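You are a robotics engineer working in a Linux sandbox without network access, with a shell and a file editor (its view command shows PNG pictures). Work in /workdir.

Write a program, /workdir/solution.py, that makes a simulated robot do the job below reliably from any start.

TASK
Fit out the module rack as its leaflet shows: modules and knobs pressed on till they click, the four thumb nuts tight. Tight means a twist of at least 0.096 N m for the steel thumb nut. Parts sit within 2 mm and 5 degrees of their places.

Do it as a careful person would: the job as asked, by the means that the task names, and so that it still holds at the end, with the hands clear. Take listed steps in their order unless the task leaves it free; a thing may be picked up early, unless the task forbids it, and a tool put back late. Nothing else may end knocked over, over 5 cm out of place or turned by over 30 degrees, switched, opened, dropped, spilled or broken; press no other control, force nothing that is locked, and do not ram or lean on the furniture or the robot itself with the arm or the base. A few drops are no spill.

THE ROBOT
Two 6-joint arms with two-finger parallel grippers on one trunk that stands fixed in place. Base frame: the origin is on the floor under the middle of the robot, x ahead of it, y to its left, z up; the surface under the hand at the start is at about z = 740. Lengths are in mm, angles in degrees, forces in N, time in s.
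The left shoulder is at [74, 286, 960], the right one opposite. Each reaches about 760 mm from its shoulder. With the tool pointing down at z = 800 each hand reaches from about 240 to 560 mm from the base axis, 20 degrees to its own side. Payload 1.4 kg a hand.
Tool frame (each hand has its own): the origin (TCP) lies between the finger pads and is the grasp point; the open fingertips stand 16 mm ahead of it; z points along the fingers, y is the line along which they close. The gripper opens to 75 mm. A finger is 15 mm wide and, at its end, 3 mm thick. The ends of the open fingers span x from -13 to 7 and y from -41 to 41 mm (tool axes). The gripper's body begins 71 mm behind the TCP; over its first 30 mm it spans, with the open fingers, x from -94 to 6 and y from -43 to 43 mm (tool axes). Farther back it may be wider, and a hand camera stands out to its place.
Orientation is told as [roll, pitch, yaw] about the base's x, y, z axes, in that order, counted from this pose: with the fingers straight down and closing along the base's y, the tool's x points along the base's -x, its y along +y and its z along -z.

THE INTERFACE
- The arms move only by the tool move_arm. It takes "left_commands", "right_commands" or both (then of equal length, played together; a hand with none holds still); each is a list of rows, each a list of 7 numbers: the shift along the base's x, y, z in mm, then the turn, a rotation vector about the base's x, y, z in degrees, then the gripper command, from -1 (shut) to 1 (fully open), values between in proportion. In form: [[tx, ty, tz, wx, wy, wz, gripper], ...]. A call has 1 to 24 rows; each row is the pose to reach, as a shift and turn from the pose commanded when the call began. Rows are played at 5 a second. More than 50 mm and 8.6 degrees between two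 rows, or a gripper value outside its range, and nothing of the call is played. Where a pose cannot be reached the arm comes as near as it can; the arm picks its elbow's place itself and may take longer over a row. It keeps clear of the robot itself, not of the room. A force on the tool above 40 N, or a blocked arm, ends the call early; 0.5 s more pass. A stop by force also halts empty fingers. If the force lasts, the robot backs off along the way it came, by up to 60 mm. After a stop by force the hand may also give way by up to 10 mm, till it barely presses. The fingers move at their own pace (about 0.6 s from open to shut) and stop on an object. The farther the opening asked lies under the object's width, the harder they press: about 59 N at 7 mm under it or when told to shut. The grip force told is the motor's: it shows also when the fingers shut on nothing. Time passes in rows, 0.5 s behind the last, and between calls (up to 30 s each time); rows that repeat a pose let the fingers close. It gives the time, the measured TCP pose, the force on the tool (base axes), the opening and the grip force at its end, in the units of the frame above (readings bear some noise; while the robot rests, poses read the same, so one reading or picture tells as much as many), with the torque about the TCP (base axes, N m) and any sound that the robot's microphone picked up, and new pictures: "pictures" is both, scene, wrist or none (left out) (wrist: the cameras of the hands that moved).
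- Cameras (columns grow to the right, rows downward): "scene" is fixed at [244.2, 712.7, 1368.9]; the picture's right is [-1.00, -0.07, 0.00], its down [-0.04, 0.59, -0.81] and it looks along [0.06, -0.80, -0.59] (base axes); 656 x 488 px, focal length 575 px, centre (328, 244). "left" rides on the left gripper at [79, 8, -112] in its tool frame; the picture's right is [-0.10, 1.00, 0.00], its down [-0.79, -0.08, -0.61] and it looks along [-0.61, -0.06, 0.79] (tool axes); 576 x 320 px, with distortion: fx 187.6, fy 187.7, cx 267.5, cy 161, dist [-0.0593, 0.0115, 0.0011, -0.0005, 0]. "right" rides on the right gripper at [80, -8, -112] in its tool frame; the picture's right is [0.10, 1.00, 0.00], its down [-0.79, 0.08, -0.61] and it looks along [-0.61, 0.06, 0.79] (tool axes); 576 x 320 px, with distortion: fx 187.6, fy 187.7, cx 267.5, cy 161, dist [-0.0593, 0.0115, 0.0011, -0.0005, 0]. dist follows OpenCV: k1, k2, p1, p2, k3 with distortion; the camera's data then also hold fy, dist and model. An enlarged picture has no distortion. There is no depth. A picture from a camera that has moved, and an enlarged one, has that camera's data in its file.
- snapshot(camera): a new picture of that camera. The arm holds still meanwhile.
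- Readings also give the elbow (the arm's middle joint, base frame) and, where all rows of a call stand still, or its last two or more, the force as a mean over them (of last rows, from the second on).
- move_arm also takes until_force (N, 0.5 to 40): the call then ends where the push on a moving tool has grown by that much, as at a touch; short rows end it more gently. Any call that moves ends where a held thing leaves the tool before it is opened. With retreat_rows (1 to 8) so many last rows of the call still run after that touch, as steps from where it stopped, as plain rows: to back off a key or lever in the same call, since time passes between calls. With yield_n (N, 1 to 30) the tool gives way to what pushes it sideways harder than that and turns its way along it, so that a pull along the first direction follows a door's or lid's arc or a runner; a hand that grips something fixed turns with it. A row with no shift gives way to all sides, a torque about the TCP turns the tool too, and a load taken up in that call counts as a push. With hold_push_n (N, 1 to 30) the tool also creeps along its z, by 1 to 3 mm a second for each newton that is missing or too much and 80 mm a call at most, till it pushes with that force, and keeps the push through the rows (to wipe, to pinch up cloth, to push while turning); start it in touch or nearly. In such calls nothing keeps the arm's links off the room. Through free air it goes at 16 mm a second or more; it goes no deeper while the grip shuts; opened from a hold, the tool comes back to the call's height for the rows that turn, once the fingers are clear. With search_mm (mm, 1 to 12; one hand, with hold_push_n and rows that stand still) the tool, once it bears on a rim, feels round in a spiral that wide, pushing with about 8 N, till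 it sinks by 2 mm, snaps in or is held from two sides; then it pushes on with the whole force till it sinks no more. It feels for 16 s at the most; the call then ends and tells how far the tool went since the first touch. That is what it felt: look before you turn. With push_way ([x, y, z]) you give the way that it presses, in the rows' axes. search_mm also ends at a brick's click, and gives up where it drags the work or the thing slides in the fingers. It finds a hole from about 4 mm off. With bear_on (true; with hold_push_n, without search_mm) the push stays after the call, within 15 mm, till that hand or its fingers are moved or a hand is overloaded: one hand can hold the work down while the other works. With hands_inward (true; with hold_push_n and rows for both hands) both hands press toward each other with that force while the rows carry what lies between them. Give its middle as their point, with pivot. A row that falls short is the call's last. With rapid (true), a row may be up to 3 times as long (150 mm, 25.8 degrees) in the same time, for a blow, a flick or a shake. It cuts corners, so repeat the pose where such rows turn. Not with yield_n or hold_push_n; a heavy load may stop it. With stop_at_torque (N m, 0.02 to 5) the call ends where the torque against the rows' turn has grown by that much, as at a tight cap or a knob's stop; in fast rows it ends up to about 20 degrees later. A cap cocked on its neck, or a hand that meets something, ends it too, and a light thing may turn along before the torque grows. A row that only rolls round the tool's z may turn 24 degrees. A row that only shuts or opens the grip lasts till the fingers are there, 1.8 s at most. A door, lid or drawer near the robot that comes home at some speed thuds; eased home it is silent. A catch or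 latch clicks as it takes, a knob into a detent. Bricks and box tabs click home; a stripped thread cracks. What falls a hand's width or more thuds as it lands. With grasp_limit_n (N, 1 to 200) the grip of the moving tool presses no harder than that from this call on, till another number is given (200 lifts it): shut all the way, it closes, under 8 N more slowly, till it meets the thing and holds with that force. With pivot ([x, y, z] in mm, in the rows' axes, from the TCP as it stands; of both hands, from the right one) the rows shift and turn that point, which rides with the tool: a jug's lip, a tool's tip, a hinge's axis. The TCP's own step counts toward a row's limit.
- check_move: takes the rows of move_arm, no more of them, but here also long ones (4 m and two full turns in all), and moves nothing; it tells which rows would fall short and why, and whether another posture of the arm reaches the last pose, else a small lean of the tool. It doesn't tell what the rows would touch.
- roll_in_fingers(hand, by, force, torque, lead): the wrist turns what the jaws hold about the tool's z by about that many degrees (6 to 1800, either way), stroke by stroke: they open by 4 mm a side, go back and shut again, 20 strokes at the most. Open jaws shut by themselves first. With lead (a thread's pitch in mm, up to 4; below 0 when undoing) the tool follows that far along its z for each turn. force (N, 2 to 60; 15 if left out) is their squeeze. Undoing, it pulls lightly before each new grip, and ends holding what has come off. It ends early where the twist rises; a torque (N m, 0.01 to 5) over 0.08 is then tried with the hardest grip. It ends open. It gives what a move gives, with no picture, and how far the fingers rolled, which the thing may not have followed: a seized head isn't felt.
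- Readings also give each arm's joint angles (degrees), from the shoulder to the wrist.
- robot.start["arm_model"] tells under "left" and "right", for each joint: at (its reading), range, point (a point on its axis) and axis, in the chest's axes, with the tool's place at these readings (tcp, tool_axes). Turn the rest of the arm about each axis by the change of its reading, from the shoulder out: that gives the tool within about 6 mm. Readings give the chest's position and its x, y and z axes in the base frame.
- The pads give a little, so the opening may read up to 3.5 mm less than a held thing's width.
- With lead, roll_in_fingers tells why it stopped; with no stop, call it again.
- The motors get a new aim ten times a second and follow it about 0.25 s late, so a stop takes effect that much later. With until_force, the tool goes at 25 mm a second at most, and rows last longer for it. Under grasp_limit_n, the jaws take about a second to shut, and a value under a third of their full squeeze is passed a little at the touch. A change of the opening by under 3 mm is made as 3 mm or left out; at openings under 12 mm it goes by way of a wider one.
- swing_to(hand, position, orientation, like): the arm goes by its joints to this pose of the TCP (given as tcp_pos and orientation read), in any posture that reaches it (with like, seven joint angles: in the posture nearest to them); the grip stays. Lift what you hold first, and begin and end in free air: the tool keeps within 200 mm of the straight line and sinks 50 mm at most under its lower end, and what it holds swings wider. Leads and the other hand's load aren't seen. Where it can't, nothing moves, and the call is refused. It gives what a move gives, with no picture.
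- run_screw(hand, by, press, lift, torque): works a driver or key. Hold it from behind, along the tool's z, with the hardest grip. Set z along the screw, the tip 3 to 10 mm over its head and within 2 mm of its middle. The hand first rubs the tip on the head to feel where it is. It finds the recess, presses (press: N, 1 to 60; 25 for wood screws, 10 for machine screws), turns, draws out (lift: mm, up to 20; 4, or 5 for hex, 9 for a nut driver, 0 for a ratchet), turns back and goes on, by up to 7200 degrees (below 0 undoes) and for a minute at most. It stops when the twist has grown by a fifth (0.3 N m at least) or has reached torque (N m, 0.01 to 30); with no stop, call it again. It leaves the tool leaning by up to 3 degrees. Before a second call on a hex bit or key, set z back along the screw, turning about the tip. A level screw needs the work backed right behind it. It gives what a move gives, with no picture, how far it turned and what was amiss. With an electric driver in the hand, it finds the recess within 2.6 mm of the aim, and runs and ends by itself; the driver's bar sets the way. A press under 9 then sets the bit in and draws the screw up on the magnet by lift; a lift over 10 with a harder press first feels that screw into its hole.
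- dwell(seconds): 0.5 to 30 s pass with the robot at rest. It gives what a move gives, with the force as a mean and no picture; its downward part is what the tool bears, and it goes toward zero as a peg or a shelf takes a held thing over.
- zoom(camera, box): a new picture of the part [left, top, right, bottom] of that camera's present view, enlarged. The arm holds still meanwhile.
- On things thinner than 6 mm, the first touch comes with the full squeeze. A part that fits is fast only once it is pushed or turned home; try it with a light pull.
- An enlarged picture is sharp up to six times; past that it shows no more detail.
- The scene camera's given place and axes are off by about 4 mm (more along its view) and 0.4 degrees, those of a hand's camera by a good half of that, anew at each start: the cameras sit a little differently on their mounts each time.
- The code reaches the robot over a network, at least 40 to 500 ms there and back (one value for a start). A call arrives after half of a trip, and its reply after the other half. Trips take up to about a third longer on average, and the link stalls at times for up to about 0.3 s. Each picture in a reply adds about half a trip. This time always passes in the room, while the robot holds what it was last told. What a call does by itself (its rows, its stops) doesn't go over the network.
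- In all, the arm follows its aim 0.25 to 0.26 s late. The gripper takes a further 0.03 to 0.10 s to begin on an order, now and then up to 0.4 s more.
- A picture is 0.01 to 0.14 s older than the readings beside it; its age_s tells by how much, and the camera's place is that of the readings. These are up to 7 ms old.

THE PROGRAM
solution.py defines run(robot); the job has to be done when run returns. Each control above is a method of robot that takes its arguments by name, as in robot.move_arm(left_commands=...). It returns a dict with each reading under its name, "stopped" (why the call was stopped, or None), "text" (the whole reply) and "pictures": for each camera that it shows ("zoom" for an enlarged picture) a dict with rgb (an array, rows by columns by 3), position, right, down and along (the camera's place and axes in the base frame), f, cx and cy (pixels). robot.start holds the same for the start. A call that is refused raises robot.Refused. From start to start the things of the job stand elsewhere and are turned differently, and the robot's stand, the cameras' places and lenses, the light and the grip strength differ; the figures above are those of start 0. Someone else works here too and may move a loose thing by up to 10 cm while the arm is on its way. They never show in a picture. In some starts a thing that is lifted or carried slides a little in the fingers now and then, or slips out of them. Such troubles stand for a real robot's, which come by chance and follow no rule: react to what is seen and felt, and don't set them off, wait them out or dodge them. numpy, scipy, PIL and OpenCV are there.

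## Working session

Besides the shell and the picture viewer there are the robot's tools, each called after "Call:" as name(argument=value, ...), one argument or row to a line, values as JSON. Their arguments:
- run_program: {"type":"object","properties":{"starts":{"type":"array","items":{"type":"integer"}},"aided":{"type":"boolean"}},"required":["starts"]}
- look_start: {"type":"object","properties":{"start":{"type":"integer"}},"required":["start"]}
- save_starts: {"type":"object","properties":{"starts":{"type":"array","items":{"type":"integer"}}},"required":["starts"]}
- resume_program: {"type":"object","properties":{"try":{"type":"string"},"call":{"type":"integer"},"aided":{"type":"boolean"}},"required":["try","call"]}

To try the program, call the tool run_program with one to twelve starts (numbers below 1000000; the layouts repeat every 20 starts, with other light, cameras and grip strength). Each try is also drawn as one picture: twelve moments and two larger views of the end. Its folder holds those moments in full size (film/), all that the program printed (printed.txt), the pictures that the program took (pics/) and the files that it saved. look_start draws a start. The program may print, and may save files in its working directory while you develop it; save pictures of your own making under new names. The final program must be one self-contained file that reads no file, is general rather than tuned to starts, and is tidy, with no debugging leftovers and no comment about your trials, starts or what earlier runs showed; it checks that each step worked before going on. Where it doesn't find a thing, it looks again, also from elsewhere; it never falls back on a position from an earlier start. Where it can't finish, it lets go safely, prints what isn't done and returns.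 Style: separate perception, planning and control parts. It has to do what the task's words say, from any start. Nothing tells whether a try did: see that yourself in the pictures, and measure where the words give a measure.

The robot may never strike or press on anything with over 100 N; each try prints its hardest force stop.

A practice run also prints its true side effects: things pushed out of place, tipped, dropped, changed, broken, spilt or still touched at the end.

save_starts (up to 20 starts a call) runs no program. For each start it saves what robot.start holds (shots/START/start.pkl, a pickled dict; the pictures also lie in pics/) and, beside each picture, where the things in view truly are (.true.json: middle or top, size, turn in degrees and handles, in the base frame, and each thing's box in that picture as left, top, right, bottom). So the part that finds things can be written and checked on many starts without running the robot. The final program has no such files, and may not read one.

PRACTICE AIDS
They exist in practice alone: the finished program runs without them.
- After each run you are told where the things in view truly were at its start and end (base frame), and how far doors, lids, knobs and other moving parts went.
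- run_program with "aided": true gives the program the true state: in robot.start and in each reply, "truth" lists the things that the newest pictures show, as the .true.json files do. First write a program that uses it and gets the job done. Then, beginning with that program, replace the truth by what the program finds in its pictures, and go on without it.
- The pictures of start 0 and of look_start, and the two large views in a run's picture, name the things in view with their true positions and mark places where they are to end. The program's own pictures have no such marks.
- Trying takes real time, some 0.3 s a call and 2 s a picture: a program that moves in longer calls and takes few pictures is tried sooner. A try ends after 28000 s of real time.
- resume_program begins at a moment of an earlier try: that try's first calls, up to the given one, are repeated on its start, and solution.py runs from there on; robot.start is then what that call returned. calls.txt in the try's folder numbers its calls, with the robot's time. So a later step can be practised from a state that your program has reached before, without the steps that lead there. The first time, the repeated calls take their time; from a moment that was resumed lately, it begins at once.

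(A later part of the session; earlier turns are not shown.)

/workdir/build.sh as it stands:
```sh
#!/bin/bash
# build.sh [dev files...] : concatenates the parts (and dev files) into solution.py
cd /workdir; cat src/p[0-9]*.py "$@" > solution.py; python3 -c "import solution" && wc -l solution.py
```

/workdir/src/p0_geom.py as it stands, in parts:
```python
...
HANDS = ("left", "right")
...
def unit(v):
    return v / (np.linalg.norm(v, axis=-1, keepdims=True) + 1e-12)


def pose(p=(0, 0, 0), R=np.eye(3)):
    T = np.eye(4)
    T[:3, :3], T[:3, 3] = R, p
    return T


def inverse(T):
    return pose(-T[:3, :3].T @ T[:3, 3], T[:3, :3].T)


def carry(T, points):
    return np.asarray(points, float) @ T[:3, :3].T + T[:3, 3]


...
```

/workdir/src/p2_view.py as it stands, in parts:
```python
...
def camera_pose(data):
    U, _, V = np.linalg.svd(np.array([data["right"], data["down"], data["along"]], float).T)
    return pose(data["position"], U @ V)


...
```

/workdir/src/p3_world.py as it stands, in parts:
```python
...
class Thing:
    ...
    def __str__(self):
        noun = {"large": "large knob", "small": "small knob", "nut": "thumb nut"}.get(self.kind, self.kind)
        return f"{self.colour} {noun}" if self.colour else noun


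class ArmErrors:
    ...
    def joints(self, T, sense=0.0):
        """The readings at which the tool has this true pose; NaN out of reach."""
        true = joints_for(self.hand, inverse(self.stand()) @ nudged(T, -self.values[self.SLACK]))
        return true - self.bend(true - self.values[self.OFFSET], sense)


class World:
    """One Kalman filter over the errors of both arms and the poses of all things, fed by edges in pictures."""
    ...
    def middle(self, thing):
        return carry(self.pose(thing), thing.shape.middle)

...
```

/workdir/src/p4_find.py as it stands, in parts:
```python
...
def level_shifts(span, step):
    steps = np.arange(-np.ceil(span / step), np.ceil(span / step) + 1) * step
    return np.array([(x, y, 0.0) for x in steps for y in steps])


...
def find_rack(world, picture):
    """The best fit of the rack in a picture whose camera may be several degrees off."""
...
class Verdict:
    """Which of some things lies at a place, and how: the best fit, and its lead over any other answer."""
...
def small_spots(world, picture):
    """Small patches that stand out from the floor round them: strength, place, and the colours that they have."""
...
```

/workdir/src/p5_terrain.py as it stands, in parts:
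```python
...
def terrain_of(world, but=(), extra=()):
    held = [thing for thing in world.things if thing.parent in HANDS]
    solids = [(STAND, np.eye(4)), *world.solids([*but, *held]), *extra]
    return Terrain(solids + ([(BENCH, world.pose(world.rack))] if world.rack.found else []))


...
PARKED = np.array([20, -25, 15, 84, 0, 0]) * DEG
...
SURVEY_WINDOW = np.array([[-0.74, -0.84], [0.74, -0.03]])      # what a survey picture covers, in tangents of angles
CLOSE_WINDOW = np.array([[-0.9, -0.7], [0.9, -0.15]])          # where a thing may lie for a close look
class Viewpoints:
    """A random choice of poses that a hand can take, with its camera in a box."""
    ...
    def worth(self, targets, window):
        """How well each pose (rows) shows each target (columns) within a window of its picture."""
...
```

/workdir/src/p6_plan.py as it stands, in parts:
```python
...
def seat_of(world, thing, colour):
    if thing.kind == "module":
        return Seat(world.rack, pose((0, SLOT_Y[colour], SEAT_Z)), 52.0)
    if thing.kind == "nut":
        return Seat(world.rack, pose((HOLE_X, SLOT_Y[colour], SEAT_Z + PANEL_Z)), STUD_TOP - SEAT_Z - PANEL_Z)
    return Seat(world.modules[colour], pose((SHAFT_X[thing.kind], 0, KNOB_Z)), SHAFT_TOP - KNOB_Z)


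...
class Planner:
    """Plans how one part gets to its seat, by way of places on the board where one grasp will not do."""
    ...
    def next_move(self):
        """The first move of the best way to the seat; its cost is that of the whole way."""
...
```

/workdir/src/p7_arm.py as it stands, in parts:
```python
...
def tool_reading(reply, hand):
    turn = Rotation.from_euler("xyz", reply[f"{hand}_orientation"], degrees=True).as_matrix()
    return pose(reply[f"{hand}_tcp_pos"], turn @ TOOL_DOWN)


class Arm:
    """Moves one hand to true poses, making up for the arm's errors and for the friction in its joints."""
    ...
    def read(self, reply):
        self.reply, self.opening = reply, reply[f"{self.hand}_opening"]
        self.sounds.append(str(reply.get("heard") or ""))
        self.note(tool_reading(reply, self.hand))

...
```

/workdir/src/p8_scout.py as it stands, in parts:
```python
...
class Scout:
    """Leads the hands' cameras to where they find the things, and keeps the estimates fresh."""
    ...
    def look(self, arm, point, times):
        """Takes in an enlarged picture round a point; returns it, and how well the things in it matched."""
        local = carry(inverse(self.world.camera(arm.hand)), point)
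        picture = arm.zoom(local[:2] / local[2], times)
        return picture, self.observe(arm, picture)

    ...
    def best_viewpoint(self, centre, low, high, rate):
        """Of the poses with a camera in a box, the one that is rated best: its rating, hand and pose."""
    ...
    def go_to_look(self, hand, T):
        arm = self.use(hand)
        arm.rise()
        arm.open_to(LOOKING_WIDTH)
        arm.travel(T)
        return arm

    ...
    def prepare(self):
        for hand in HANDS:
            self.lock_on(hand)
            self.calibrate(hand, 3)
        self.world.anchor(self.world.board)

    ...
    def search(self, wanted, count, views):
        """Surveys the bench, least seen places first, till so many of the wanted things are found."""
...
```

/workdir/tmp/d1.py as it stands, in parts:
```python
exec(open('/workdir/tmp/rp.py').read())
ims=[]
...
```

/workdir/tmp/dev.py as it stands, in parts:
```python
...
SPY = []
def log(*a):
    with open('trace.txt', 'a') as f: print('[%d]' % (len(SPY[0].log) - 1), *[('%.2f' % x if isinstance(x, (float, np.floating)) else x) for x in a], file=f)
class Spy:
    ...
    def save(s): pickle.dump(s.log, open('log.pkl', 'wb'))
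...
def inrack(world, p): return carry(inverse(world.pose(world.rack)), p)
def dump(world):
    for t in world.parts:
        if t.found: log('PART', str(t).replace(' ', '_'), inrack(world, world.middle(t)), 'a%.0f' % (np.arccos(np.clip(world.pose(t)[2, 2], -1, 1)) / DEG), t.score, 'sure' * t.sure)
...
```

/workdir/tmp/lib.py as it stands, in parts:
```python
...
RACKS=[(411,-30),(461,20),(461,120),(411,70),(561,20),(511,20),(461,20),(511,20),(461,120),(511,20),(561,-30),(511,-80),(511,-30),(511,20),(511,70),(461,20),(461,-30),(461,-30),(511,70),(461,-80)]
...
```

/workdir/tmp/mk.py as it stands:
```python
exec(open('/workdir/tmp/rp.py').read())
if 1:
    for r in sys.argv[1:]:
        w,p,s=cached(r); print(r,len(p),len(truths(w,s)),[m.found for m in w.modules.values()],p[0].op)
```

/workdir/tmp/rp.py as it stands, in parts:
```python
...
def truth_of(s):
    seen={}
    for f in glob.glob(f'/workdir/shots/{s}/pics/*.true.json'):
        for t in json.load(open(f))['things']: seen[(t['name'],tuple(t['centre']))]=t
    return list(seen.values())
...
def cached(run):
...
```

View /workdir/tmp/a.png

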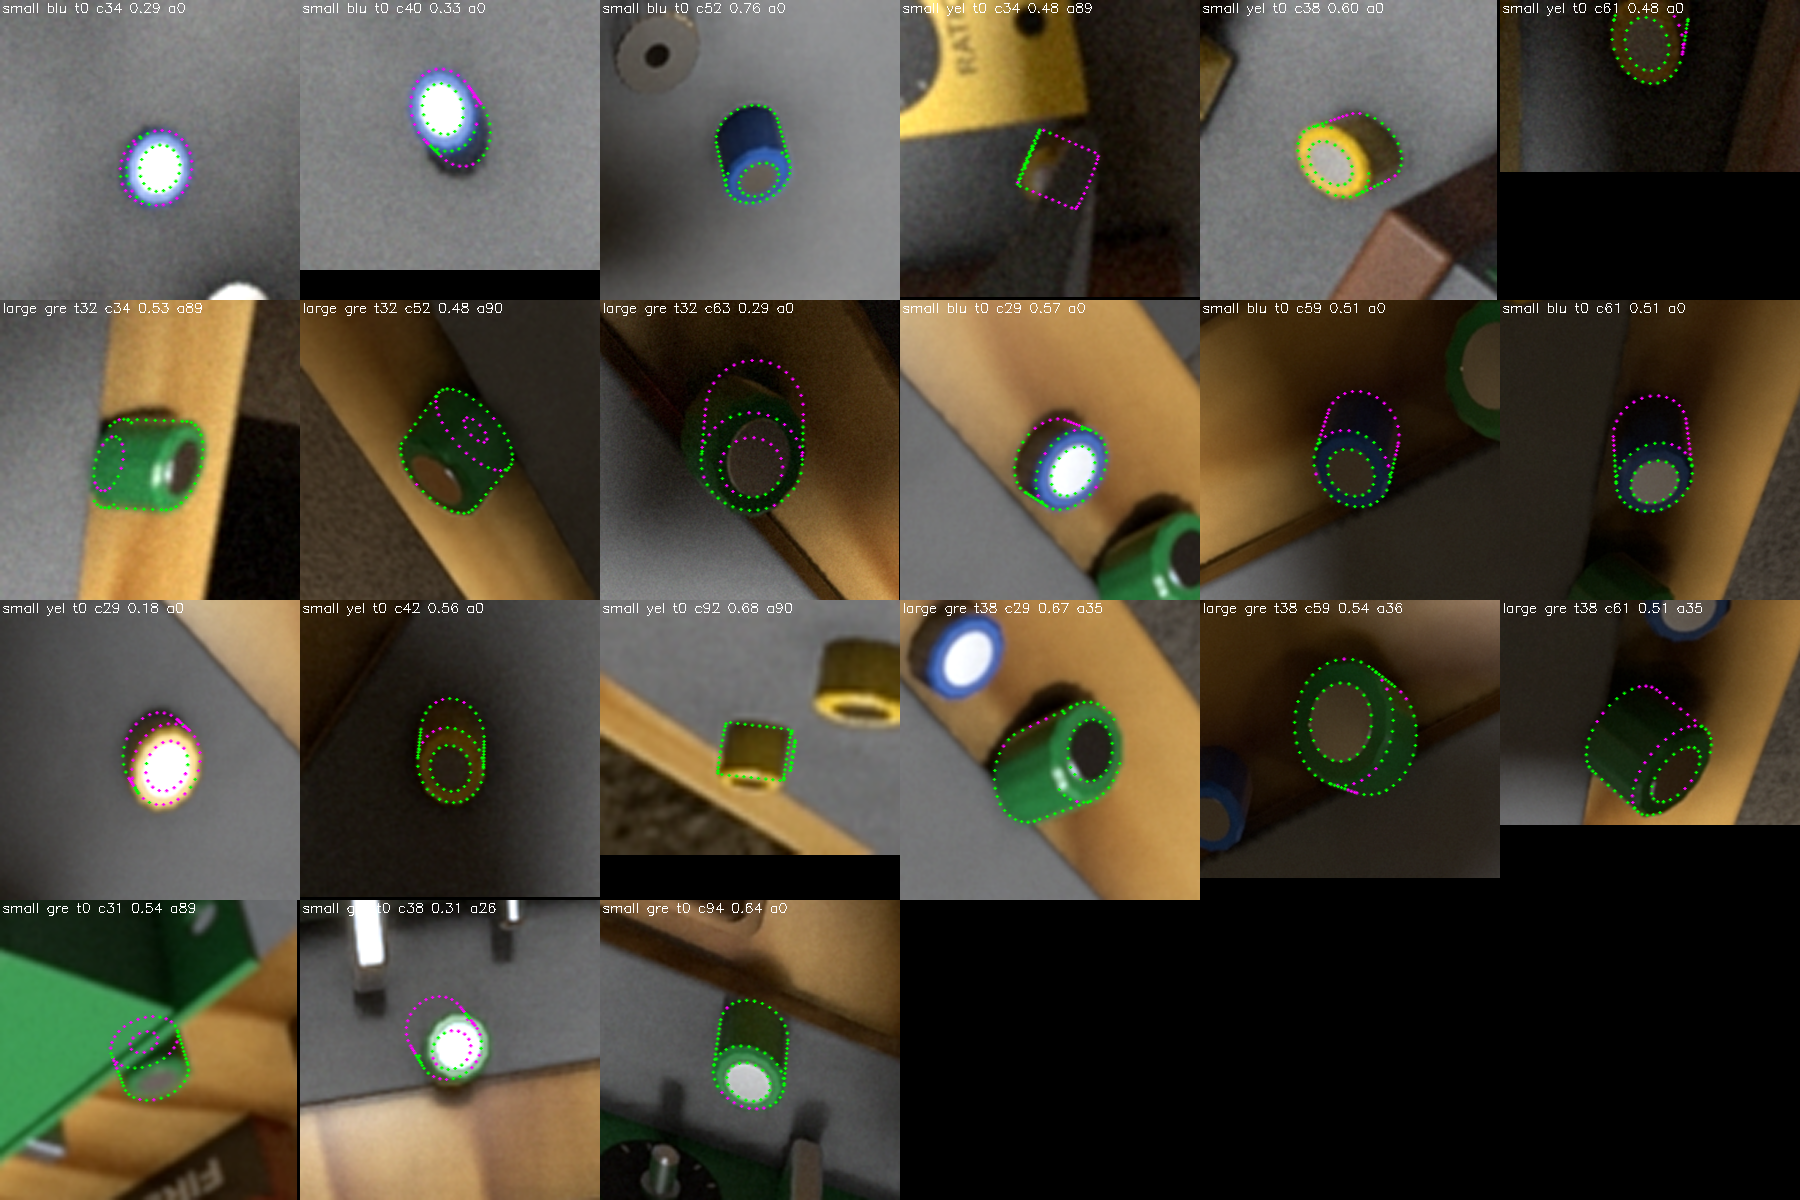

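```bash
cd /workdir && cat > tmp/sv.py <<'EOF'

def run(robot):
    import glob, json
    try:
        spy=Spy(robot); t0=time.process_time()
        world=World({h:inverse(tool_reading(robot.start,h))@camera_pose(robot.start['pictures'][h]) for h in HANDS})
        arms={h:Arm(spy,world,h) for h in HANDS}; scout=Scout(world,arms)
        scout.prepare(); log('prepared',arms['right'].reply['clock'],time.process_time()-t0)
        scout.spot_small_parts=lambda *a:None
        scout.search(world.parts,99,9); log('searched',max(a.reply['clock'] for a in arms.values()),time.process_time()-t0)
        dump(world)
        mods=np.array([inrack(world,world.middle(m)) for m in world.modules.values() if m.found]); best=None
        for s,(rack,things) in enumerate(LAYOUTS):
            M=np.array([p for n,p in things if 'module' in n])-[*rack,750]
            d=np.sort(np.linalg.norm(mods[:,None]-M,axis=2).min(1))[:3].sum()+np.linalg.norm(world.pose(world.rack)[:2,3]-rack)/10
            if best is None or d<best[0]: best=(d,s,rack,things)
        log('layout',best[:2])
        places=[carry(world.pose(world.rack),np.array(p)-[*best[2],750]) for n,p in best[3] if 'module' not in n]
        for place in sorted(places,key=lambda p:p[1]):
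            pictures=[]
            def rate(views):
                rays = unit(views.eyes - place)
                rating = views.worth(place + level_shifts(6, 6), CLOSE_WINDOW).mean(1) ** 2 * (1 - 0.9 * np.maximum(rays[:, 2] - 0.7, 0))
                for picture in pictures:
                    rating *= np.minimum(np.linalg.norm(rays - unit(picture.eye - place), axis=1), 1.0)
                return rating / np.linalg.norm(views.eyes - place, axis=1)
            for k in range(2):
                _, hand, T = scout.best_viewpoint(place, [-230, -230, 150], [200, 230, 270], rate)
                if hand: pictures.append(scout.look(scout.go_to_look(hand, T), place, 4)[0])
        log('examined',max(a.reply['clock'] for a in arms.values()),time.process_time()-t0)
    except Exception: log(traceback.format_exc())
    finally: SPY[0].save()
EOF
python3 - <<'EOF'
exec(open('/workdir/tmp/rp.py').read())
L=[]
for s in range(20):
    out=[]
    for t in truth_of(s):
        n=t['name']
        if any(k in n for k in('knob','thumb nut')) or n.endswith(' module'):
            if not any(np.linalg.norm(np.array(t['centre'])-o[1])<4 for o in out): out.append((n,t['centre']))
    L.append((RACKS[s],out)); print(s,len(out),end='; ')
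open('/workdir/tmp/layouts.py','w').write('\nLAYOUTS='+repr(L)+'\n')
EOF
./build.sh tmp/dev.py tmp/layouts.py tmp/sv.py
```

```text
0 16; 1 16; 2 14; 3 16; 4 16; 5 16; 6 16; 7 16; 8 16; 9 16; 10 16; 11 15; 12 15; 13 16; 14 15; 15 16; 16 16; 17 14; 18 16; 19 16; 2067 solution.py
```

Call:
run_program(
  starts=[40,42,43,44,45,48,50,52,53,54,55,59],
)

```text
start 40: the program ran to its end; ended at 287 s after 97 calls; force stops 0; side effects: none; picture: runs/021_start40/film.png
truly, at the start (base frame, mm): red module middle [383.0, -290.0, 770.0], turned -109.0 degrees; large red knob middle [284.0, -206.0, 758.0], turned -75.0 degrees; small red knob middle [214.0, 119.0, 758.0], turned 132.0 degrees; steel thumb nut middle [256.0, 156.0, 756.0], turned -63.0 degrees; blue module middle [421.0, 140.0, 786.0], turned -90.0 degrees; large blue knob middle [297.0, 147.0, 758.0], turned 65.0 degrees; small blue knob middle [283.0, -324.0, 758.0], turned 140.0 degrees; steel thumb nut middle [253.0, 78.0, 756.0], turned -112.0 degrees; yellow module middle [421.0, -200.0, 786.0], turned -90.0 degrees; large yellow knob middle [288.0, -104.0, 758.0], turned 164.0 degrees; small yellow knob middle [291.0, -27.0, 758.0], turned -56.0 degrees; steel thumb nut middle [235.0, -85.0, 756.0], turned -152.0 degrees; green module middle [455.0, 242.0, 770.0], turned -28.0 degrees; large green knob middle [282.0, -271.0, 758.0], turned 132.0 degrees; small green knob middle [170.0, 267.0, 748.0], turned 85.0 degrees; steel thumb nut middle [226.0, -209.0, 756.0], turned 110.0 degrees
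truly, at the end (base frame, mm): red module middle [383.0, -290.0, 770.0], turned -109.0 degrees; large red knob middle [284.0, -206.0, 758.0], turned -75.0 degrees; steel thumb nut middle [256.0, 156.0, 756.0], turned -63.0 degrees; blue module middle [421.0, 140.0, 786.0], turned -90.0 degrees; large blue knob middle [297.0, 147.0, 758.0], turned 65.0 degrees; small blue knob middle [283.0, -324.0, 758.0], turned 140.0 degrees; yellow module middle [421.0, -200.0, 786.0], turned -90.0 degrees; large yellow knob middle [288.0, -104.0, 758.0], turned 164.0 degrees; small yellow knob middle [291.0, -27.0, 758.0], turned -56.0 degrees; green module middle [455.0, 242.0, 770.0], turned -28.0 degrees; large green knob middle [282.0, -271.0, 758.0], turned 132.0 degrees; small green knob middle [170.0, 267.0, 748.0], turned 85.0 degrees; steel thumb nut middle [226.0, -209.0, 756.0], turned 110.0 degrees; tape tray middle [254.0, 425.0, 765.0], turned -90.0 degrees; cassette middle [406.0, 355.0, 775.0], turned 177.0 degrees; cassette middle [406.0, 415.0, 775.0], turned -180.0 degrees

start 42: the program ran to its end; ended at 284 s after 90 calls; force stops 0; side effects: none; picture: runs/021_start42/film.png
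truly, at the start (base frame, mm): red module middle [471.0, -125.0, 786.0], turned -90.0 degrees; large red knob middle [310.0, 217.0, 758.0], turned 82.0 degrees; steel thumb nut middle [303.0, -19.0, 756.0], turned -49.0 degrees; blue module middle [471.0, 290.0, 786.0], turned -90.0 degrees; large blue knob middle [357.0, 244.0, 758.0], turned -152.0 degrees; steel thumb nut middle [346.0, 288.0, 756.0], turned 71.0 degrees; yellow module middle [461.0, -35.0, 770.0], turned 87.0 degrees; large yellow knob middle [293.0, 265.0, 758.0], turned -148.0 degrees; small yellow knob middle [256.0, -31.0, 758.0], turned 145.0 degrees; steel thumb nut middle [577.0, 18.0, 749.0], turned -90.0 degrees; green module middle [432.0, 410.0, 770.0], turned -64.0 degrees; large green knob middle [358.0, -133.0, 758.0], turned -127.0 degrees; small green knob middle [555.0, 351.0, 758.0], turned -46.0 degrees; steel thumb nut middle [316.0, 123.0, 756.0], turned 97.0 degrees; module rack middle [461.0, 120.0, 787.0], turned -90.0 degrees; grey project board middle [401.0, 120.0, 745.0], turned -90.0 degrees
truly, at the end (base frame, mm): red module middle [471.0, -125.0, 786.0], turned -90.0 degrees; large red knob middle [310.0, 217.0, 758.0], turned 82.0 degrees; steel thumb nut middle [303.0, -19.0, 756.0], turned -49.0 degrees; blue module middle [471.0, 290.0, 786.0], turned -90.0 degrees; large blue knob middle [357.0, 244.0, 758.0], turned -152.0 degrees; small blue knob middle [536.0, -176.0, 758.0], turned -9.0 degrees; steel thumb nut middle [346.0, 288.0, 756.0], turned 71.0 degrees; yellow module middle [461.0, -35.0, 770.0], turned 87.0 degrees; large yellow knob middle [293.0, 265.0, 758.0], turned -148.0 degrees; small yellow knob middle [256.0, -31.0, 758.0],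 turned 145.0 degrees; steel thumb nut middle [577.0, 18.0, 749.0], turned -90.0 degrees; green module middle [432.0, 410.0, 770.0], turned -64.0 degrees; large green knob middle [358.0, -133.0, 758.0], turned -127.0 degrees; small green knob middle [555.0, 351.0, 758.0], turned -46.0 degrees; steel thumb nut middle [316.0, 123.0, 756.0], turned 97.0 degrees; module rack leaflet middle [720.0, 170.0, 873.0], turned -91.0 degrees

start 43: the program ran to its end; ended at 353 s after 111 calls; force stops 0; side effects: none; picture: runs/021_start43/film.png
truly, at the start (base frame, mm): red module middle [473.0, -200.0, 770.0], turned -91.0 degrees; large red knob middle [303.0, 123.0, 758.0], turned -69.0 degrees; small red knob middle [231.0, 204.0, 758.0], turned -97.0 degrees; steel thumb nut middle [513.0, 160.0, 756.0], turned 35.0 degrees; blue module middle [421.0, 240.0, 786.0], turned -90.0 degrees; large blue knob middle [236.0, 270.0, 758.0], turned 90.0 degrees; small blue knob middle [205.0, -115.0, 758.0], turned 167.0 degrees; steel thumb nut middle [306.0, -112.0, 756.0], turned -105.0 degrees; yellow module middle [421.0, -100.0, 786.0], turned -90.0 degrees; large yellow knob middle [418.0, 196.0, 758.0], turned -93.0 degrees; small yellow knob middle [265.0, 219.0, 758.0], turned 148.0 degrees; steel thumb nut middle [209.0, 1.0, 756.0], turned -99.0 degrees; green module middle [304.0, 323.0, 770.0], turned 5.0 degrees; large green knob middle [279.0, -215.0, 758.0], turned 99.0 degrees; small green knob middle [459.0, 355.0, 758.0], turned -52.0 degrees; steel thumb nut middle [314.0, 77.0, 756.0], turned -78.0 degrees
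truly, at the end (base frame, mm): red module middle [473.0, -200.0, 770.0], turned -91.0 degrees; large red knob middle [303.0, 123.0, 758.0], turned -69.0 degrees; small red knob middle [231.0, 204.0, 758.0], turned -97.0 degrees; steel thumb nut middle [513.0, 160.0, 756.0], turned 35.0 degrees; blue module middle [421.0, 240.0, 786.0], turned -90.0 degrees; large blue knob middle [236.0, 270.0, 758.0], turned 90.0 degrees; small blue knob middle [205.0, -115.0, 758.0], turned 166.0 degrees; steel thumb nut middle [306.0, -112.0, 756.0], turned -105.0 degrees; yellow module middle [360.0, -57.0, 786.0], turned -94.0 degrees; large yellow knob middle [418.0, 196.0, 758.0], turned -93.0 degrees; small yellow knob middle [265.0, 219.0, 758.0], turned 147.0 degrees; green module middle [304.0, 323.0, 770.0], turned 5.0 degrees; large green knob middle [279.0, -215.0, 758.0], turned 98.0 degrees; small green knob middle [459.0, 355.0, 758.0], turned -53.0 degrees; steel thumb nut middle [314.0, 77.0, 756.0], turned -78.0 degrees; cassette middle [406.0, 455.0, 775.0], turned 177.0 degrees

start 44: the program ran to its end; ended at 309 s after 100 calls; force stops 0; side effects: none; picture: runs/021_start44/film.png
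truly, at the start (base frame, mm): red module middle [571.0, -225.0, 786.0], turned -90.0 degrees; large red knob middle [445.0, -172.0, 758.0], turned 114.0 degrees; small red knob middle [430.0, -34.0, 758.0], turned 125.0 degrees; steel thumb nut middle [394.0, 180.0, 756.0], turned -87.0 degrees; blue module middle [571.0, 190.0, 786.0], turned -90.0 degrees; large blue knob middle [384.0, 82.0, 758.0], turned -121.0 degrees; small blue knob middle [320.0, -240.0, 748.0], turned 91.0 degrees; steel thumb nut middle [387.0, 27.0, 756.0], turned 92.0 degrees; yellow module middle [571.0, -150.0, 786.0], turned -90.0 degrees; large yellow knob middle [440.0, 122.0, 758.0], turned 11.0 degrees; small yellow knob middle [453.0, 45.0, 758.0], turned -110.0 degrees; steel thumb nut middle [647.0, -104.0, 756.0], turned -43.0 degrees; green module middle [518.0, 259.0, 770.0], turned 104.0 degrees; large green knob middle [326.0, -129.0, 753.0], turned 72.0 degrees; small green knob middle [339.0, 139.0, 758.0], turned 25.0 degrees; steel thumb nut middle [588.0, -105.0, 756.0], turned 31.0 degrees
truly, at the end (base frame, mm): red module middle [571.0, -225.0, 786.0], turned -90.0 degrees; large red knob middle [445.0, -172.0, 758.0], turned 114.0 degrees; small red knob middle [430.0, -34.0, 758.0], turned 125.0 degrees; steel thumb nut middle [394.0, 180.0, 756.0], turned -87.0 degrees; blue module middle [571.0, 190.0, 786.0], turned -90.0 degrees; large blue knob middle [384.0, 82.0, 758.0], turned -121.0 degrees; small blue knob middle [320.0, -240.0, 748.0], turned 91.0 degrees; steel thumb nut middle [387.0, 27.0, 756.0], turned 92.0 degrees; yellow module middle [571.0, -150.0, 786.0], turned -90.0 degrees; large yellow knob middle [440.0, 122.0, 758.0], turned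 11.0 degrees; small yellow knob middle [453.0, 45.0, 758.0], turned -110.0 degrees; steel thumb nut middle [647.0, -104.0, 756.0], turned -43.0 degrees; green module middle [518.0, 259.0, 770.0], turned 104.0 degrees; large green knob middle [326.0, -129.0, 753.0], turned 72.0 degrees; small green knob middle [339.0, 139.0, 758.0], turned 25.0 degrees; steel thumb nut middle [588.0, -105.0, 756.0], turned 31.0 degrees

start 45: the program ran to its end; ended at 306 s after 102 calls; force stops 0; side effects: none; picture: runs/021_start45/film.png
truly, at the start (base frame, mm): red module middle [521.0, -225.0, 786.0], turned -90.0 degrees; large red knob middle [404.0, 86.0, 758.0], turned -73.0 degrees; small red knob middle [442.0, 141.0, 758.0], turned 112.0 degrees; steel thumb nut middle [318.0, 150.0, 756.0], turned 23.0 degrees; blue module middle [521.0, 190.0, 786.0], turned -90.0 degrees; large blue knob middle [400.0, 195.0, 758.0], turned -71.0 degrees; small blue knob middle [388.0, -251.0, 758.0], turned -154.0 degrees; steel thumb nut middle [332.0, 19.0, 756.0], turned -167.0 degrees; yellow module middle [521.0, -150.0, 786.0], turned -90.0 degrees; large yellow knob middle [314.0, -27.0, 758.0], turned 30.0 degrees; small yellow knob middle [382.0, -29.0, 758.0], turned 97.0 degrees; steel thumb nut middle [384.0, -77.0, 756.0], turned -105.0 degrees; green module middle [419.0, 276.0, 770.0], turned 98.0 degrees; large green knob middle [321.0, -231.0, 758.0], turned 33.0 degrees; small green knob middle [461.0, 339.0, 758.0], turned -49.0 degrees; steel thumb nut middle [404.0, 16.0, 756.0], turned 42.0 degrees
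truly, at the end (base frame, mm): red module middle [521.0, -225.0, 786.0], turned -90.0 degrees; large red knob middle [404.0, 86.0, 758.0], turned -73.0 degrees; small red knob middle [442.0, 141.0, 758.0], turned 112.0 degrees; steel thumb nut middle [318.0, 150.0, 756.0], turned 23.0 degrees; blue module middle [521.0, 190.0, 786.0], turned -90.0 degrees; large blue knob middle [400.0, 195.0, 758.0], turned -71.0 degrees; small blue knob middle [388.0, -251.0, 758.0], turned -154.0 degrees; steel thumb nut middle [332.0, 19.0, 756.0], turned -167.0 degrees; yellow module middle [521.0, -150.0, 786.0], turned -90.0 degrees; large yellow knob middle [314.0, -27.0, 758.0], turned 30.0 degrees; small yellow knob middle [382.0, -29.0, 758.0], turned 97.0 degrees; steel thumb nut middle [384.0, -77.0, 756.0], turned -105.0 degrees; green module middle [419.0, 276.0, 770.0], turned 98.0 degrees; large green knob middle [321.0, -231.0, 758.0], turned 33.0 degrees; small green knob middle [461.0, 339.0, 758.0], turned -49.0 degrees; steel thumb nut middle [404.0, 16.0, 756.0], turned 42.0 degrees

start 48: the program did not end by itself; ended at 15 s after 7 calls; force stops 0; side effects: none; picture: runs/021_start48/film.png
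truly, at the start (base frame, mm): red module middle [471.0, -125.0, 786.0], turned -90.0 degrees; large red knob middle [272.0, 99.0, 758.0], turned 11.0 degrees; small red knob middle [261.0, 217.0, 758.0], turned 54.0 degrees; steel thumb nut middle [341.0, 310.0, 756.0], turned 29.0 degrees; blue module middle [471.0, 290.0, 786.0], turned -90.0 degrees; large blue knob middle [279.0, 53.0, 758.0], turned -139.0 degrees; small blue knob middle [245.0, -27.0, 758.0], turned 87.0 degrees; steel thumb nut middle [407.0, 247.0, 756.0], turned 85.0 degrees; yellow module middle [390.0, -53.0, 770.0], turned -92.0 degrees; large yellow knob middle [325.0, 204.0, 758.0], turned 79.0 degrees; small yellow knob middle [273.0, 138.0, 758.0], turned -39.0 degrees; steel thumb nut middle [311.0, 108.0, 756.0], turned 8.0 degrees; green module middle [400.0, 373.0, 770.0], turned -83.0 degrees; small green knob middle [429.0, 448.0, 748.0], turned -167.0 degrees; steel thumb nut middle [524.0, -45.0, 756.0], turned -138.0 degrees; grey project board middle [401.0, 120.0, 745.0], turned -90.0 degrees
truly, at the end (base frame, mm): red module middle [471.0, -125.0, 786.0], turned -90.0 degrees; large red knob middle [272.0, 99.0, 758.0], turned 11.0 degrees; small red knob middle [261.0, 217.0, 758.0], turned 54.0 degrees; steel thumb nut middle [341.0, 310.0, 756.0], turned 29.0 degrees; blue module middle [471.0, 290.0, 786.0], turned -90.0 degrees; large blue knob middle [279.0, 53.0, 758.0], turned -139.0 degrees; small blue knob middle [245.0, -27.0, 758.0], turned 87.0 degrees; steel thumb nut middle [407.0, 247.0, 756.0], turned 85.0 degrees; yellow module middle [390.0, -53.0, 770.0], turned -92.0 degrees; large yellow knob middle [325.0, 204.0, 758.0], turned 79.0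 degrees; small yellow knob middle [273.0, 138.0, 758.0], turned -39.0 degrees; steel thumb nut middle [311.0, 108.0, 756.0], turned 8.0 degrees; green module middle [400.0, 373.0, 770.0], turned -83.0 degrees; large green knob middle [459.0, -173.0, 758.0], turned 20.0 degrees; small green knob middle [429.0, 448.0, 748.0], turned -167.0 degrees; steel thumb nut middle [524.0, -45.0, 756.0], turned -138.0 degrees

start 50: the program ran to its end; ended at 299 s after 101 calls; force stops 0; side effects: none; picture: runs/021_start50/film.png
truly, at the start (base frame, mm): red module middle [571.0, -275.0, 786.0], turned -90.0 degrees; large red knob middle [375.0, 129.0, 758.0], turned -85.0 degrees; small red knob middle [454.0, 151.0, 758.0], turned 30.0 degrees; steel thumb nut middle [389.0, 81.0, 756.0], turned -147.0 degrees; blue module middle [571.0, 140.0, 786.0], turned -90.0 degrees; large blue knob middle [461.0, 106.0, 758.0], turned -139.0 degrees; small blue knob middle [310.0, -63.0, 748.0], turned 90.0 degrees; steel thumb nut middle [427.0, -29.0, 756.0], turned -102.0 degrees; yellow module middle [571.0, -200.0, 786.0], turned -90.0 degrees; large yellow knob middle [427.0, 18.0, 758.0], turned 66.0 degrees; small yellow knob middle [437.0, -74.0, 758.0], turned -120.0 degrees; steel thumb nut middle [520.0, 94.0, 756.0], turned -164.0 degrees; green module middle [502.0, 236.0, 770.0], turned 92.0 degrees; large green knob middle [311.0, -279.0, 751.0], turned -85.0 degrees; small green knob middle [356.0, 286.0, 758.0], turned -115.0 degrees; steel thumb nut middle [448.0, -188.0, 756.0], turned 78.0 degrees
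truly, at the end (base frame, mm): red module middle [571.0, -275.0, 786.0], turned -90.0 degrees; large red knob middle [375.0, 129.0, 758.0], turned -85.0 degrees; small red knob middle [454.0, 151.0, 758.0], turned 30.0 degrees; steel thumb nut middle [389.0, 81.0, 756.0], turned -147.0 degrees; blue module middle [571.0, 140.0, 786.0], turned -90.0 degrees; large blue knob middle [461.0, 106.0, 758.0], turned -139.0 degrees; small blue knob middle [310.0, -63.0, 748.0], turned 90.0 degrees; steel thumb nut middle [427.0, -29.0, 756.0], turned -102.0 degrees; yellow module middle [571.0, -200.0, 786.0], turned -90.0 degrees; large yellow knob middle [427.0, 18.0, 758.0], turned 66.0 degrees; small yellow knob middle [437.0, -74.0, 758.0], turned -120.0 degrees; steel thumb nut middle [520.0, 94.0, 756.0], turned -164.0 degrees; green module middle [502.0, 236.0, 770.0], turned 92.0 degrees; large green knob middle [311.0, -279.0, 751.0], turned -85.0 degrees; small green knob middle [356.0, 286.0, 758.0], turned -115.0 degrees; steel thumb nut middle [448.0, -188.0, 756.0], turned 78.0 degrees

start 52: the program did not end by itself; ended at 69 s after 29 calls; force stops 0; side effects: none; picture: runs/021_start52/film.png
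truly, at the start (base frame, mm): red module middle [601.0, -302.0, 770.0], turned 74.0 degrees; large red knob middle [310.0, -28.0, 758.0], turned -176.0 degrees; small red knob middle [403.0, 15.0, 758.0], turned 175.0 degrees; steel thumb nut middle [351.0, -10.0, 756.0], turned 161.0 degrees; blue module middle [521.0, 140.0, 786.0], turned -90.0 degrees; large blue knob middle [350.0, 105.0, 758.0], turned 138.0 degrees; small blue knob middle [452.0, -296.0, 758.0], turned 149.0 degrees; steel thumb nut middle [614.0, 47.0, 756.0], turned -123.0 degrees; yellow module middle [538.0, -166.0, 770.0], turned -83.0 degrees; large yellow knob middle [615.0, -51.0, 758.0], turned 16.0 degrees; small yellow knob middle [314.0, 59.0, 758.0], turned -62.0 degrees; steel thumb nut middle [380.0, -226.0, 756.0], turned -97.0 degrees; green module middle [525.0, 250.0, 770.0], turned 151.0 degrees; large green knob middle [399.0, -268.0, 758.0], turned 125.0 degrees; small green knob middle [374.0, 184.0, 758.0], turned -103.0 degrees; steel thumb nut middle [427.0, 108.0, 756.0], turned 7.0 degrees
truly, at the end (base frame, mm): red module middle [601.0, -302.0, 770.0], turned 74.0 degrees; large red knob middle [310.0, -28.0, 758.0], turned -176.0 degrees; small red knob middle [403.0, 15.0, 758.0], turned 175.0 degrees; steel thumb nut middle [351.0, -10.0, 756.0], turned 161.0 degrees; blue module middle [521.0, 140.0, 786.0], turned -90.0 degrees; large blue knob middle [350.0, 105.0, 758.0], turned 138.0 degrees; small blue knob middle [452.0, -296.0, 758.0], turned 149.0 degrees; steel thumb nut middle [614.0, 47.0, 756.0], turned -123.0 degrees; yellow module middle [538.0, -166.0, 770.0], turned -83.0 degrees; large yellow knob middle [615.0, -51.0, 758.0],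 turned 16.0 degrees; small yellow knob middle [314.0, 59.0, 758.0], turned -62.0 degrees; steel thumb nut middle [380.0, -226.0, 756.0], turned -97.0 degrees; green module middle [525.0, 250.0, 770.0], turned 151.0 degrees; large green knob middle [399.0, -268.0, 758.0], turned 125.0 degrees; small green knob middle [374.0, 184.0, 758.0], turned -103.0 degrees; steel thumb nut middle [427.0, 108.0, 756.0], turned 7.0 degrees

start 53: the program ran to its end; ended at 313 s after 103 calls; force stops 0; side effects: none; picture: runs/021_start53/film.png
truly, at the start (base frame, mm): red module middle [521.0, -225.0, 786.0], turned -90.0 degrees; large red knob middle [406.0, 195.0, 758.0], turned -139.0 degrees; small red knob middle [408.0, 6.0, 758.0], turned -84.0 degrees; steel thumb nut middle [358.0, -1.0, 756.0], turned -5.0 degrees; blue module middle [521.0, 190.0, 786.0], turned -90.0 degrees; large blue knob middle [372.0, -107.0, 758.0], turned -127.0 degrees; small blue knob middle [265.0, -48.0, 748.0], turned -95.0 degrees; steel thumb nut middle [353.0, 131.0, 756.0], turned -26.0 degrees; yellow module middle [543.0, -127.0, 770.0], turned 92.0 degrees; large yellow knob middle [406.0, -154.0, 758.0], turned -108.0 degrees; small yellow knob middle [402.0, 85.0, 758.0], turned -63.0 degrees; green module middle [619.0, 301.0, 770.0], turned -11.0 degrees; large green knob middle [408.0, -208.0, 758.0], turned -124.0 degrees; small green knob middle [397.0, 360.0, 748.0], turned 180.0 degrees; steel thumb nut middle [358.0, 183.0, 756.0], turned 59.0 degrees; grey project board middle [451.0, 20.0, 745.0], turned -90.0 degrees
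truly, at the end (base frame, mm): red module middle [521.0, -225.0, 786.0], turned -90.0 degrees; large red knob middle [406.0, 195.0, 758.0], turned -139.0 degrees; small red knob middle [408.0, 6.0, 758.0], turned -84.0 degrees; steel thumb nut middle [358.0, -1.0, 756.0], turned -5.0 degrees; blue module middle [521.0, 190.0, 786.0], turned -90.0 degrees; large blue knob middle [372.0, -107.0, 758.0], turned -127.0 degrees; small blue knob middle [265.0, -48.0, 748.0], turned -95.0 degrees; steel thumb nut middle [353.0, 131.0, 756.0], turned -26.0 degrees; yellow module middle [543.0, -127.0, 770.0], turned 92.0 degrees; large yellow knob middle [406.0, -154.0, 758.0], turned -108.0 degrees; small yellow knob middle [402.0, 85.0, 758.0], turned -63.0 degrees; steel thumb nut middle [627.0, -16.0, 749.0], turned 89.0 degrees; green module middle [619.0, 301.0, 770.0], turned -11.0 degrees; large green knob middle [408.0, -208.0, 758.0], turned -124.0 degrees; small green knob middle [397.0, 360.0, 748.0], turned 180.0 degrees; steel thumb nut middle [358.0, 183.0, 756.0], turned 59.0 degrees

start 54: the program ran to its end; ended at 297 s after 99 calls; force stops 0; side effects: none; picture: runs/021_start54/film.png
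truly, at the start (base frame, mm): red module middle [521.0, -175.0, 786.0], turned -90.0 degrees; large red knob middle [339.0, 65.0, 758.0], turned -13.0 degrees; small red knob middle [351.0, 249.0, 758.0], turned 39.0 degrees; blue module middle [549.0, 234.0, 770.0], turned 78.0 degrees; large blue knob middle [400.0, 148.0, 758.0], turned -121.0 degrees; small blue knob middle [401.0, -137.0, 758.0], turned -64.0 degrees; steel thumb nut middle [394.0, 87.0, 756.0], turned -124.0 degrees; yellow module middle [521.0, -100.0, 786.0], turned -90.0 degrees; large yellow knob middle [328.0, 19.0, 758.0], turned 33.0 degrees; small yellow knob middle [314.0, -37.0, 758.0], turned -48.0 degrees; steel thumb nut middle [643.0, -72.0, 746.0], turned 41.0 degrees; green module middle [503.0, 364.0, 770.0], turned -72.0 degrees; large green knob middle [322.0, -139.0, 758.0], turned -61.0 degrees; small green knob middle [293.0, 255.0, 758.0], turned 88.0 degrees; steel thumb nut middle [425.0, -72.0, 756.0], turned 34.0 degrees; grey project board middle [451.0, 70.0, 745.0], turned -90.0 degrees
truly, at the end (base frame, mm): red module middle [521.0, -175.0, 786.0], turned -90.0 degrees; large red knob middle [339.0, 65.0, 758.0], turned -13.0 degrees; small red knob middle [351.0, 249.0, 758.0], turned 39.0 degrees; blue module middle [549.0, 234.0, 770.0], turned 78.0 degrees; large blue knob middle [400.0, 148.0, 758.0], turned -121.0 degrees; small blue knob middle [401.0, -137.0, 758.0], turned -64.0 degrees; steel thumb nut middle [394.0, 87.0, 756.0], turned -124.0 degrees; yellow module middle [521.0, -100.0, 786.0], turned -90.0 degrees; large yellow knob middle [328.0, 19.0, 758.0], turned 33.0 degrees; small yellow knob middle [314.0, -37.0, 758.0], turned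 -48.0 degrees; steel thumb nut middle [643.0, -72.0, 746.0], turned 41.0 degrees; green module middle [503.0, 364.0, 770.0], turned -72.0 degrees; large green knob middle [322.0, -139.0, 758.0], turned -61.0 degrees; small green knob middle [293.0, 255.0, 758.0], turned 88.0 degrees; steel thumb nut middle [425.0, -72.0, 756.0], turned 34.0 degrees; grey project board middle [451.0, 70.0, 745.0], turned -90.0 degrees

start 55: the program did not end by itself; ended at 66 s after 27 calls; force stops 0; side effects: none; picture: runs/021_start55/film.png
truly, at the start (base frame, mm): red module middle [522.0, -229.0, 770.0], turned -84.0 degrees; small red knob middle [458.0, 202.0, 758.0], turned -141.0 degrees; steel thumb nut middle [344.0, 63.0, 756.0], turned 17.0 degrees; blue module middle [435.0, 164.0, 770.0], turned -87.0 degrees; large blue knob middle [282.0, 186.0, 758.0], turned 86.0 degrees; small blue knob middle [372.0, -203.0, 758.0], turned 18.0 degrees; yellow module middle [471.0, -150.0, 786.0], turned -90.0 degrees; large yellow knob middle [327.0, 19.0, 758.0], turned -75.0 degrees; small yellow knob middle [277.0, -81.0, 758.0], turned 24.0 degrees; steel thumb nut middle [390.0, 215.0, 756.0], turned 139.0 degrees; green module middle [478.0, 304.0, 770.0], turned -75.0 degrees; large green knob middle [257.0, -253.0, 758.0], turned -33.0 degrees; small green knob middle [216.0, 199.0, 748.0], turned -88.0 degrees; steel thumb nut middle [277.0, -12.0, 756.0], turned -50.0 degrees; grey project board middle [401.0, 20.0, 745.0], turned -90.0 degrees; module rack middle [461.0, 20.0, 787.0], turned -90.0 degrees
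truly, at the end (base frame, mm): red module middle [522.0, -229.0, 770.0], turned -84.0 degrees; large red knob middle [560.0, -66.0, 758.0], turned 124.0 degrees; small red knob middle [458.0, 202.0, 758.0], turned -141.0 degrees; steel thumb nut middle [344.0, 63.0, 756.0], turned 17.0 degrees; blue module middle [435.0, 164.0, 770.0], turned -87.0 degrees; large blue knob middle [282.0, 186.0, 758.0], turned 86.0 degrees; small blue knob middle [372.0, -203.0, 758.0], turned 18.0 degrees; steel thumb nut middle [592.0, -7.0, 746.0], turned -136.0 degrees; yellow module middle [471.0, -150.0, 786.0], turned -90.0 degrees; large yellow knob middle [327.0, 19.0, 758.0], turned -75.0 degrees; small yellow knob middle [277.0, -81.0, 758.0], turned 24.0 degrees; steel thumb nut middle [390.0, 215.0, 756.0], turned 139.0 degrees; green module middle [478.0, 304.0, 770.0], turned -75.0 degrees; large green knob middle [257.0, -253.0, 758.0], turned -33.0 degrees; small green knob middle [216.0, 199.0, 748.0], turned -88.0 degrees; steel thumb nut middle [277.0, -12.0, 756.0], turned -50.0 degrees

start 59: the program ran to its end; ended at 303 s after 98 calls; force stops 0; side effects: none; picture: runs/021_start59/film.png
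truly, at the start (base frame, mm): red module middle [535.0, -365.0, 770.0], turned -87.0 degrees; large red knob middle [348.0, -256.0, 758.0], turned -26.0 degrees; small red knob middle [356.0, -13.0, 758.0], turned -9.0 degrees; steel thumb nut middle [468.0, 43.0, 756.0], turned -3.0 degrees; blue module middle [471.0, 90.0, 786.0], turned -90.0 degrees; large blue knob middle [303.0, 81.0, 758.0], turned -53.0 degrees; small blue knob middle [376.0, -297.0, 758.0], turned 130.0 degrees; steel thumb nut middle [557.0, -14.0, 756.0], turned 3.0 degrees; yellow module middle [471.0, -250.0, 786.0], turned -90.0 degrees; large yellow knob middle [315.0, 31.0, 758.0], turned 73.0 degrees; small yellow knob middle [309.0, -195.0, 758.0], turned 64.0 degrees; steel thumb nut middle [329.0, -151.0, 756.0], turned 36.0 degrees; green module middle [471.0, 165.0, 786.0], turned -90.0 degrees; large green knob middle [320.0, -362.0, 758.0], turned -13.0 degrees; small green knob middle [519.0, 209.0, 758.0], turned 169.0 degrees; steel thumb nut middle [357.0, 115.0, 756.0], turned 18.0 degrees
truly, at the end (base frame, mm): red module middle [535.0, -365.0, 770.0], turned -87.0 degrees; large red knob middle [348.0, -256.0, 758.0], turned -26.0 degrees; small red knob middle [356.0, -13.0, 758.0], turned -9.0 degrees; steel thumb nut middle [468.0, 43.0, 756.0], turned -3.0 degrees; blue module middle [471.0, 90.0, 786.0], turned -90.0 degrees; large blue knob middle [303.0, 81.0, 758.0], turned -53.0 degrees; small blue knob middle [376.0, -297.0, 758.0], turned 130.0 degrees; steel thumb nut middle [557.0, -14.0, 756.0], turned 3.0 degrees; yellow module middle [471.0, -250.0, 786.0], turned -90.0 degrees; large yellow knob middle [315.0, 31.0, 758.0], turned 73.0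 degrees; small yellow knob middle [309.0, -195.0, 758.0], turned 64.0 degrees; steel thumb nut middle [329.0, -151.0, 756.0], turned 36.0 degrees; green module middle [471.0, 165.0, 786.0], turned -90.0 degrees; large green knob middle [320.0, -362.0, 758.0], turned -13.0 degrees; small green knob middle [519.0, 209.0, 758.0], turned 169.0 degrees; steel thumb nut middle [357.0, 115.0, 756.0], turned 18.0 degrees
```

```bash
cd /workdir; for s in 48 52 55; do echo == $s; ls runs/021_start$s; tail -n 5 runs/021_start$s/printed.txt; tail -n 3 runs/021_start$s/calls.txt; tail -n 2 runs/021_start$s/trace.txt; done; free -m; nproc; cat /sys/fs/cgroup/memory.max /sys/fs/cgroup/memory.peak /sys/fs/cgroup/memory.events 2>/dev/null; dmesg 2>/dev/null | tail -5
```

```text
== 48
calls.txt
film
film.png
o0003.jpg
o0004.jpg
o0006.jpg
o0007.jpg
pics
printed.txt
solution.py
trace.txt
5 14.5 s move_arm
6 14.5 s snapshot
7 14.7 s zoom
[6]   see l f188 cam [-3.2  0.3  0.2 -1.3 -0.5  0. ] r0.62 b0.82
[7]   see l f346 cam [ 0.1 -1.2  0.2  0.1  0.  -0.1] r0.64 b0.84
== 52
calls.txt
film
film.png
o0003.jpg
o0004.jpg
o0006.jpg
o0007.jpg
o0010.jpg
o0011.jpg
o0013.jpg
o0014.jpg
o0017.jpg
o0018.jpg
o0020.jpg
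o0021.jpg
o0023.jpg
o0024.jpg
o0026.jpg
o0027.jpg
o0029.jpg
pics
printed.txt
solution.py
trace.txt
27 62.3 s zoom
28 68.3 s move_arm
29 68.4 s zoom
[29]   verdict [  44. -249.   30.] 35 n1 red module a0 0.22 0.01 cpu 0.63
[29]   verdict [  10. -150.   30.] 35 n1 yellow module a88 0.58 0.04 cpu 0.90
== 55
calls.txt
film
film.png
o0003.jpg
o0004.jpg
o0006.jpg
o0007.jpg
o0010.jpg
o0011.jpg
o0013.jpg
o0014.jpg
o0017.jpg
o0018.jpg
o0020.jpg
o0021.jpg
o0023.jpg
o0024.jpg
o0026.jpg
o0027.jpg
pics
printed.txt
solution.py
trace.txt
25 64.9 s move_arm
26 65.2 s snapshot
27 65.6 s zoom
[27]   see r f345 cam [ 0.4 -0.3 -0.5  0.1 -0.   0.1] r0.73 b0.74
[27] prepared 64.90 19.32
               total        used        free      shared  buff/cache   available
Mem:            3984         348        3473          13         384        3636
Swap:              0           0           0
2
```

```bash
cd /workdir && export OPENBLAS_NUM_THREADS=1; cat > tmp/mem.py <<'EOF'
import resource,tracemalloc
def rss(): return resource.getrusage(resource.RUSAGE_SELF).ru_maxrss/1024
exec(open('/workdir/tmp/rp.py').read())
print('import',rss())
w,pics,s=cached('runs/020_start1'); pics=pics[:10]; print('loaded',rss())
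for h in HANDS: w.joints[h]=PARKED.copy()
tracemalloc.start()
def peak(name,f):
    tracemalloc.reset_peak(); b=tracemalloc.get_traced_memory()[0]; t=time.process_time(); r=f(); print(name,'%.0f MB %.2f s'%((tracemalloc.get_traced_memory()[1]-b)/1e6,time.process_time()-t)); return r
ter=peak('terrain',lambda:terrain_of(w))
c=w.pose(w.rack)[:3,3]
v=peak('views',lambda:Viewpoints(w,ter,'left',c+[-280,-380,190],c+[160,380,330],2500,np.random.default_rng(0)))
places=c+level_shifts(280,20)
peak('worth',lambda:v.worth(places,SURVEY_WINDOW))
peak('spots',lambda:small_spots(w,pics[0]))
peak('rack',lambda:find_rack(w,pics[1]))
m=w.modules['red']
peak('verdict',lambda:Verdict(w,[m],w.middle(m),pics,35))
peak('plan',lambda:Planner(w,m,seat_of(w,m,'red'),'left').next_move())
print(rss())
EOF
python3 tmp/mem.py; (for s in 40 42 43 44 45; do python3 tmp/mk.py runs/021_start$s; done > tmp/mk1.txt 2>&1 &); (for s in 50 53 54 59; do python3 tmp/mk.py runs/021_start$s; done > tmp/mk2.txt 2>&1 &); grep -h "layout\|prepared\|searched\|Trace" runs/021_start*/trace.txt | tr '\n' ';'
```

```text
import 84.08203125
loaded 176.19921875
terrain 416 MB 0.74 s
views 14 MB 0.01 s
worth 46 MB 0.06 s
spots 28 MB 0.37 s
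rack 12 MB 2.84 s
verdict 5 MB 3.79 s
plan 416 MB 0.87 s
524.19921875
[28] prepared 64.20 20.31;[47] searched 134.90 58.22;[47] layout (np.float64(2.1448222283074094), 0);[26] prepared 57.90 19.16;[45] searched 138.10 58.80;[45] layout (np.float64(1.9904292006562039), 2);[36] prepared 80.80 29.35;[56] searched 175.50 87.37;[56] layout (np.float64(4.555108773880322), 3);[26] prepared 57.90 19.14;[46] searched 134.60 58.07;[46] layout (np.float64(3.6301876590186417), 4);[28] prepared 66.30 19.32;[47] searched 136.20 55.65;[47] layout (np.float64(2.3973379808088415), 5);[28] prepared 63.40 19.30;[48] searched 134.40 55.35;[48] layout (np.float64(2.7185993555148285), 10);[27] prepared 61.90 19.82;[28] prepared 65.30 20.10;[47] searched 134.60 55.54;[47] layout (np.float64(2.542106206487724), 13);[28] prepared 61.70 20.54;[47] searched 138.80 62.47;[47] layout (np.float64(1.8191505141121784), 14);[27] prepared 64.90 19.32;[27] prepared 61.20 20.34;[46] searched 140.10 59.86;[46] layout (np.float64(2.603126254879121), 19);
```

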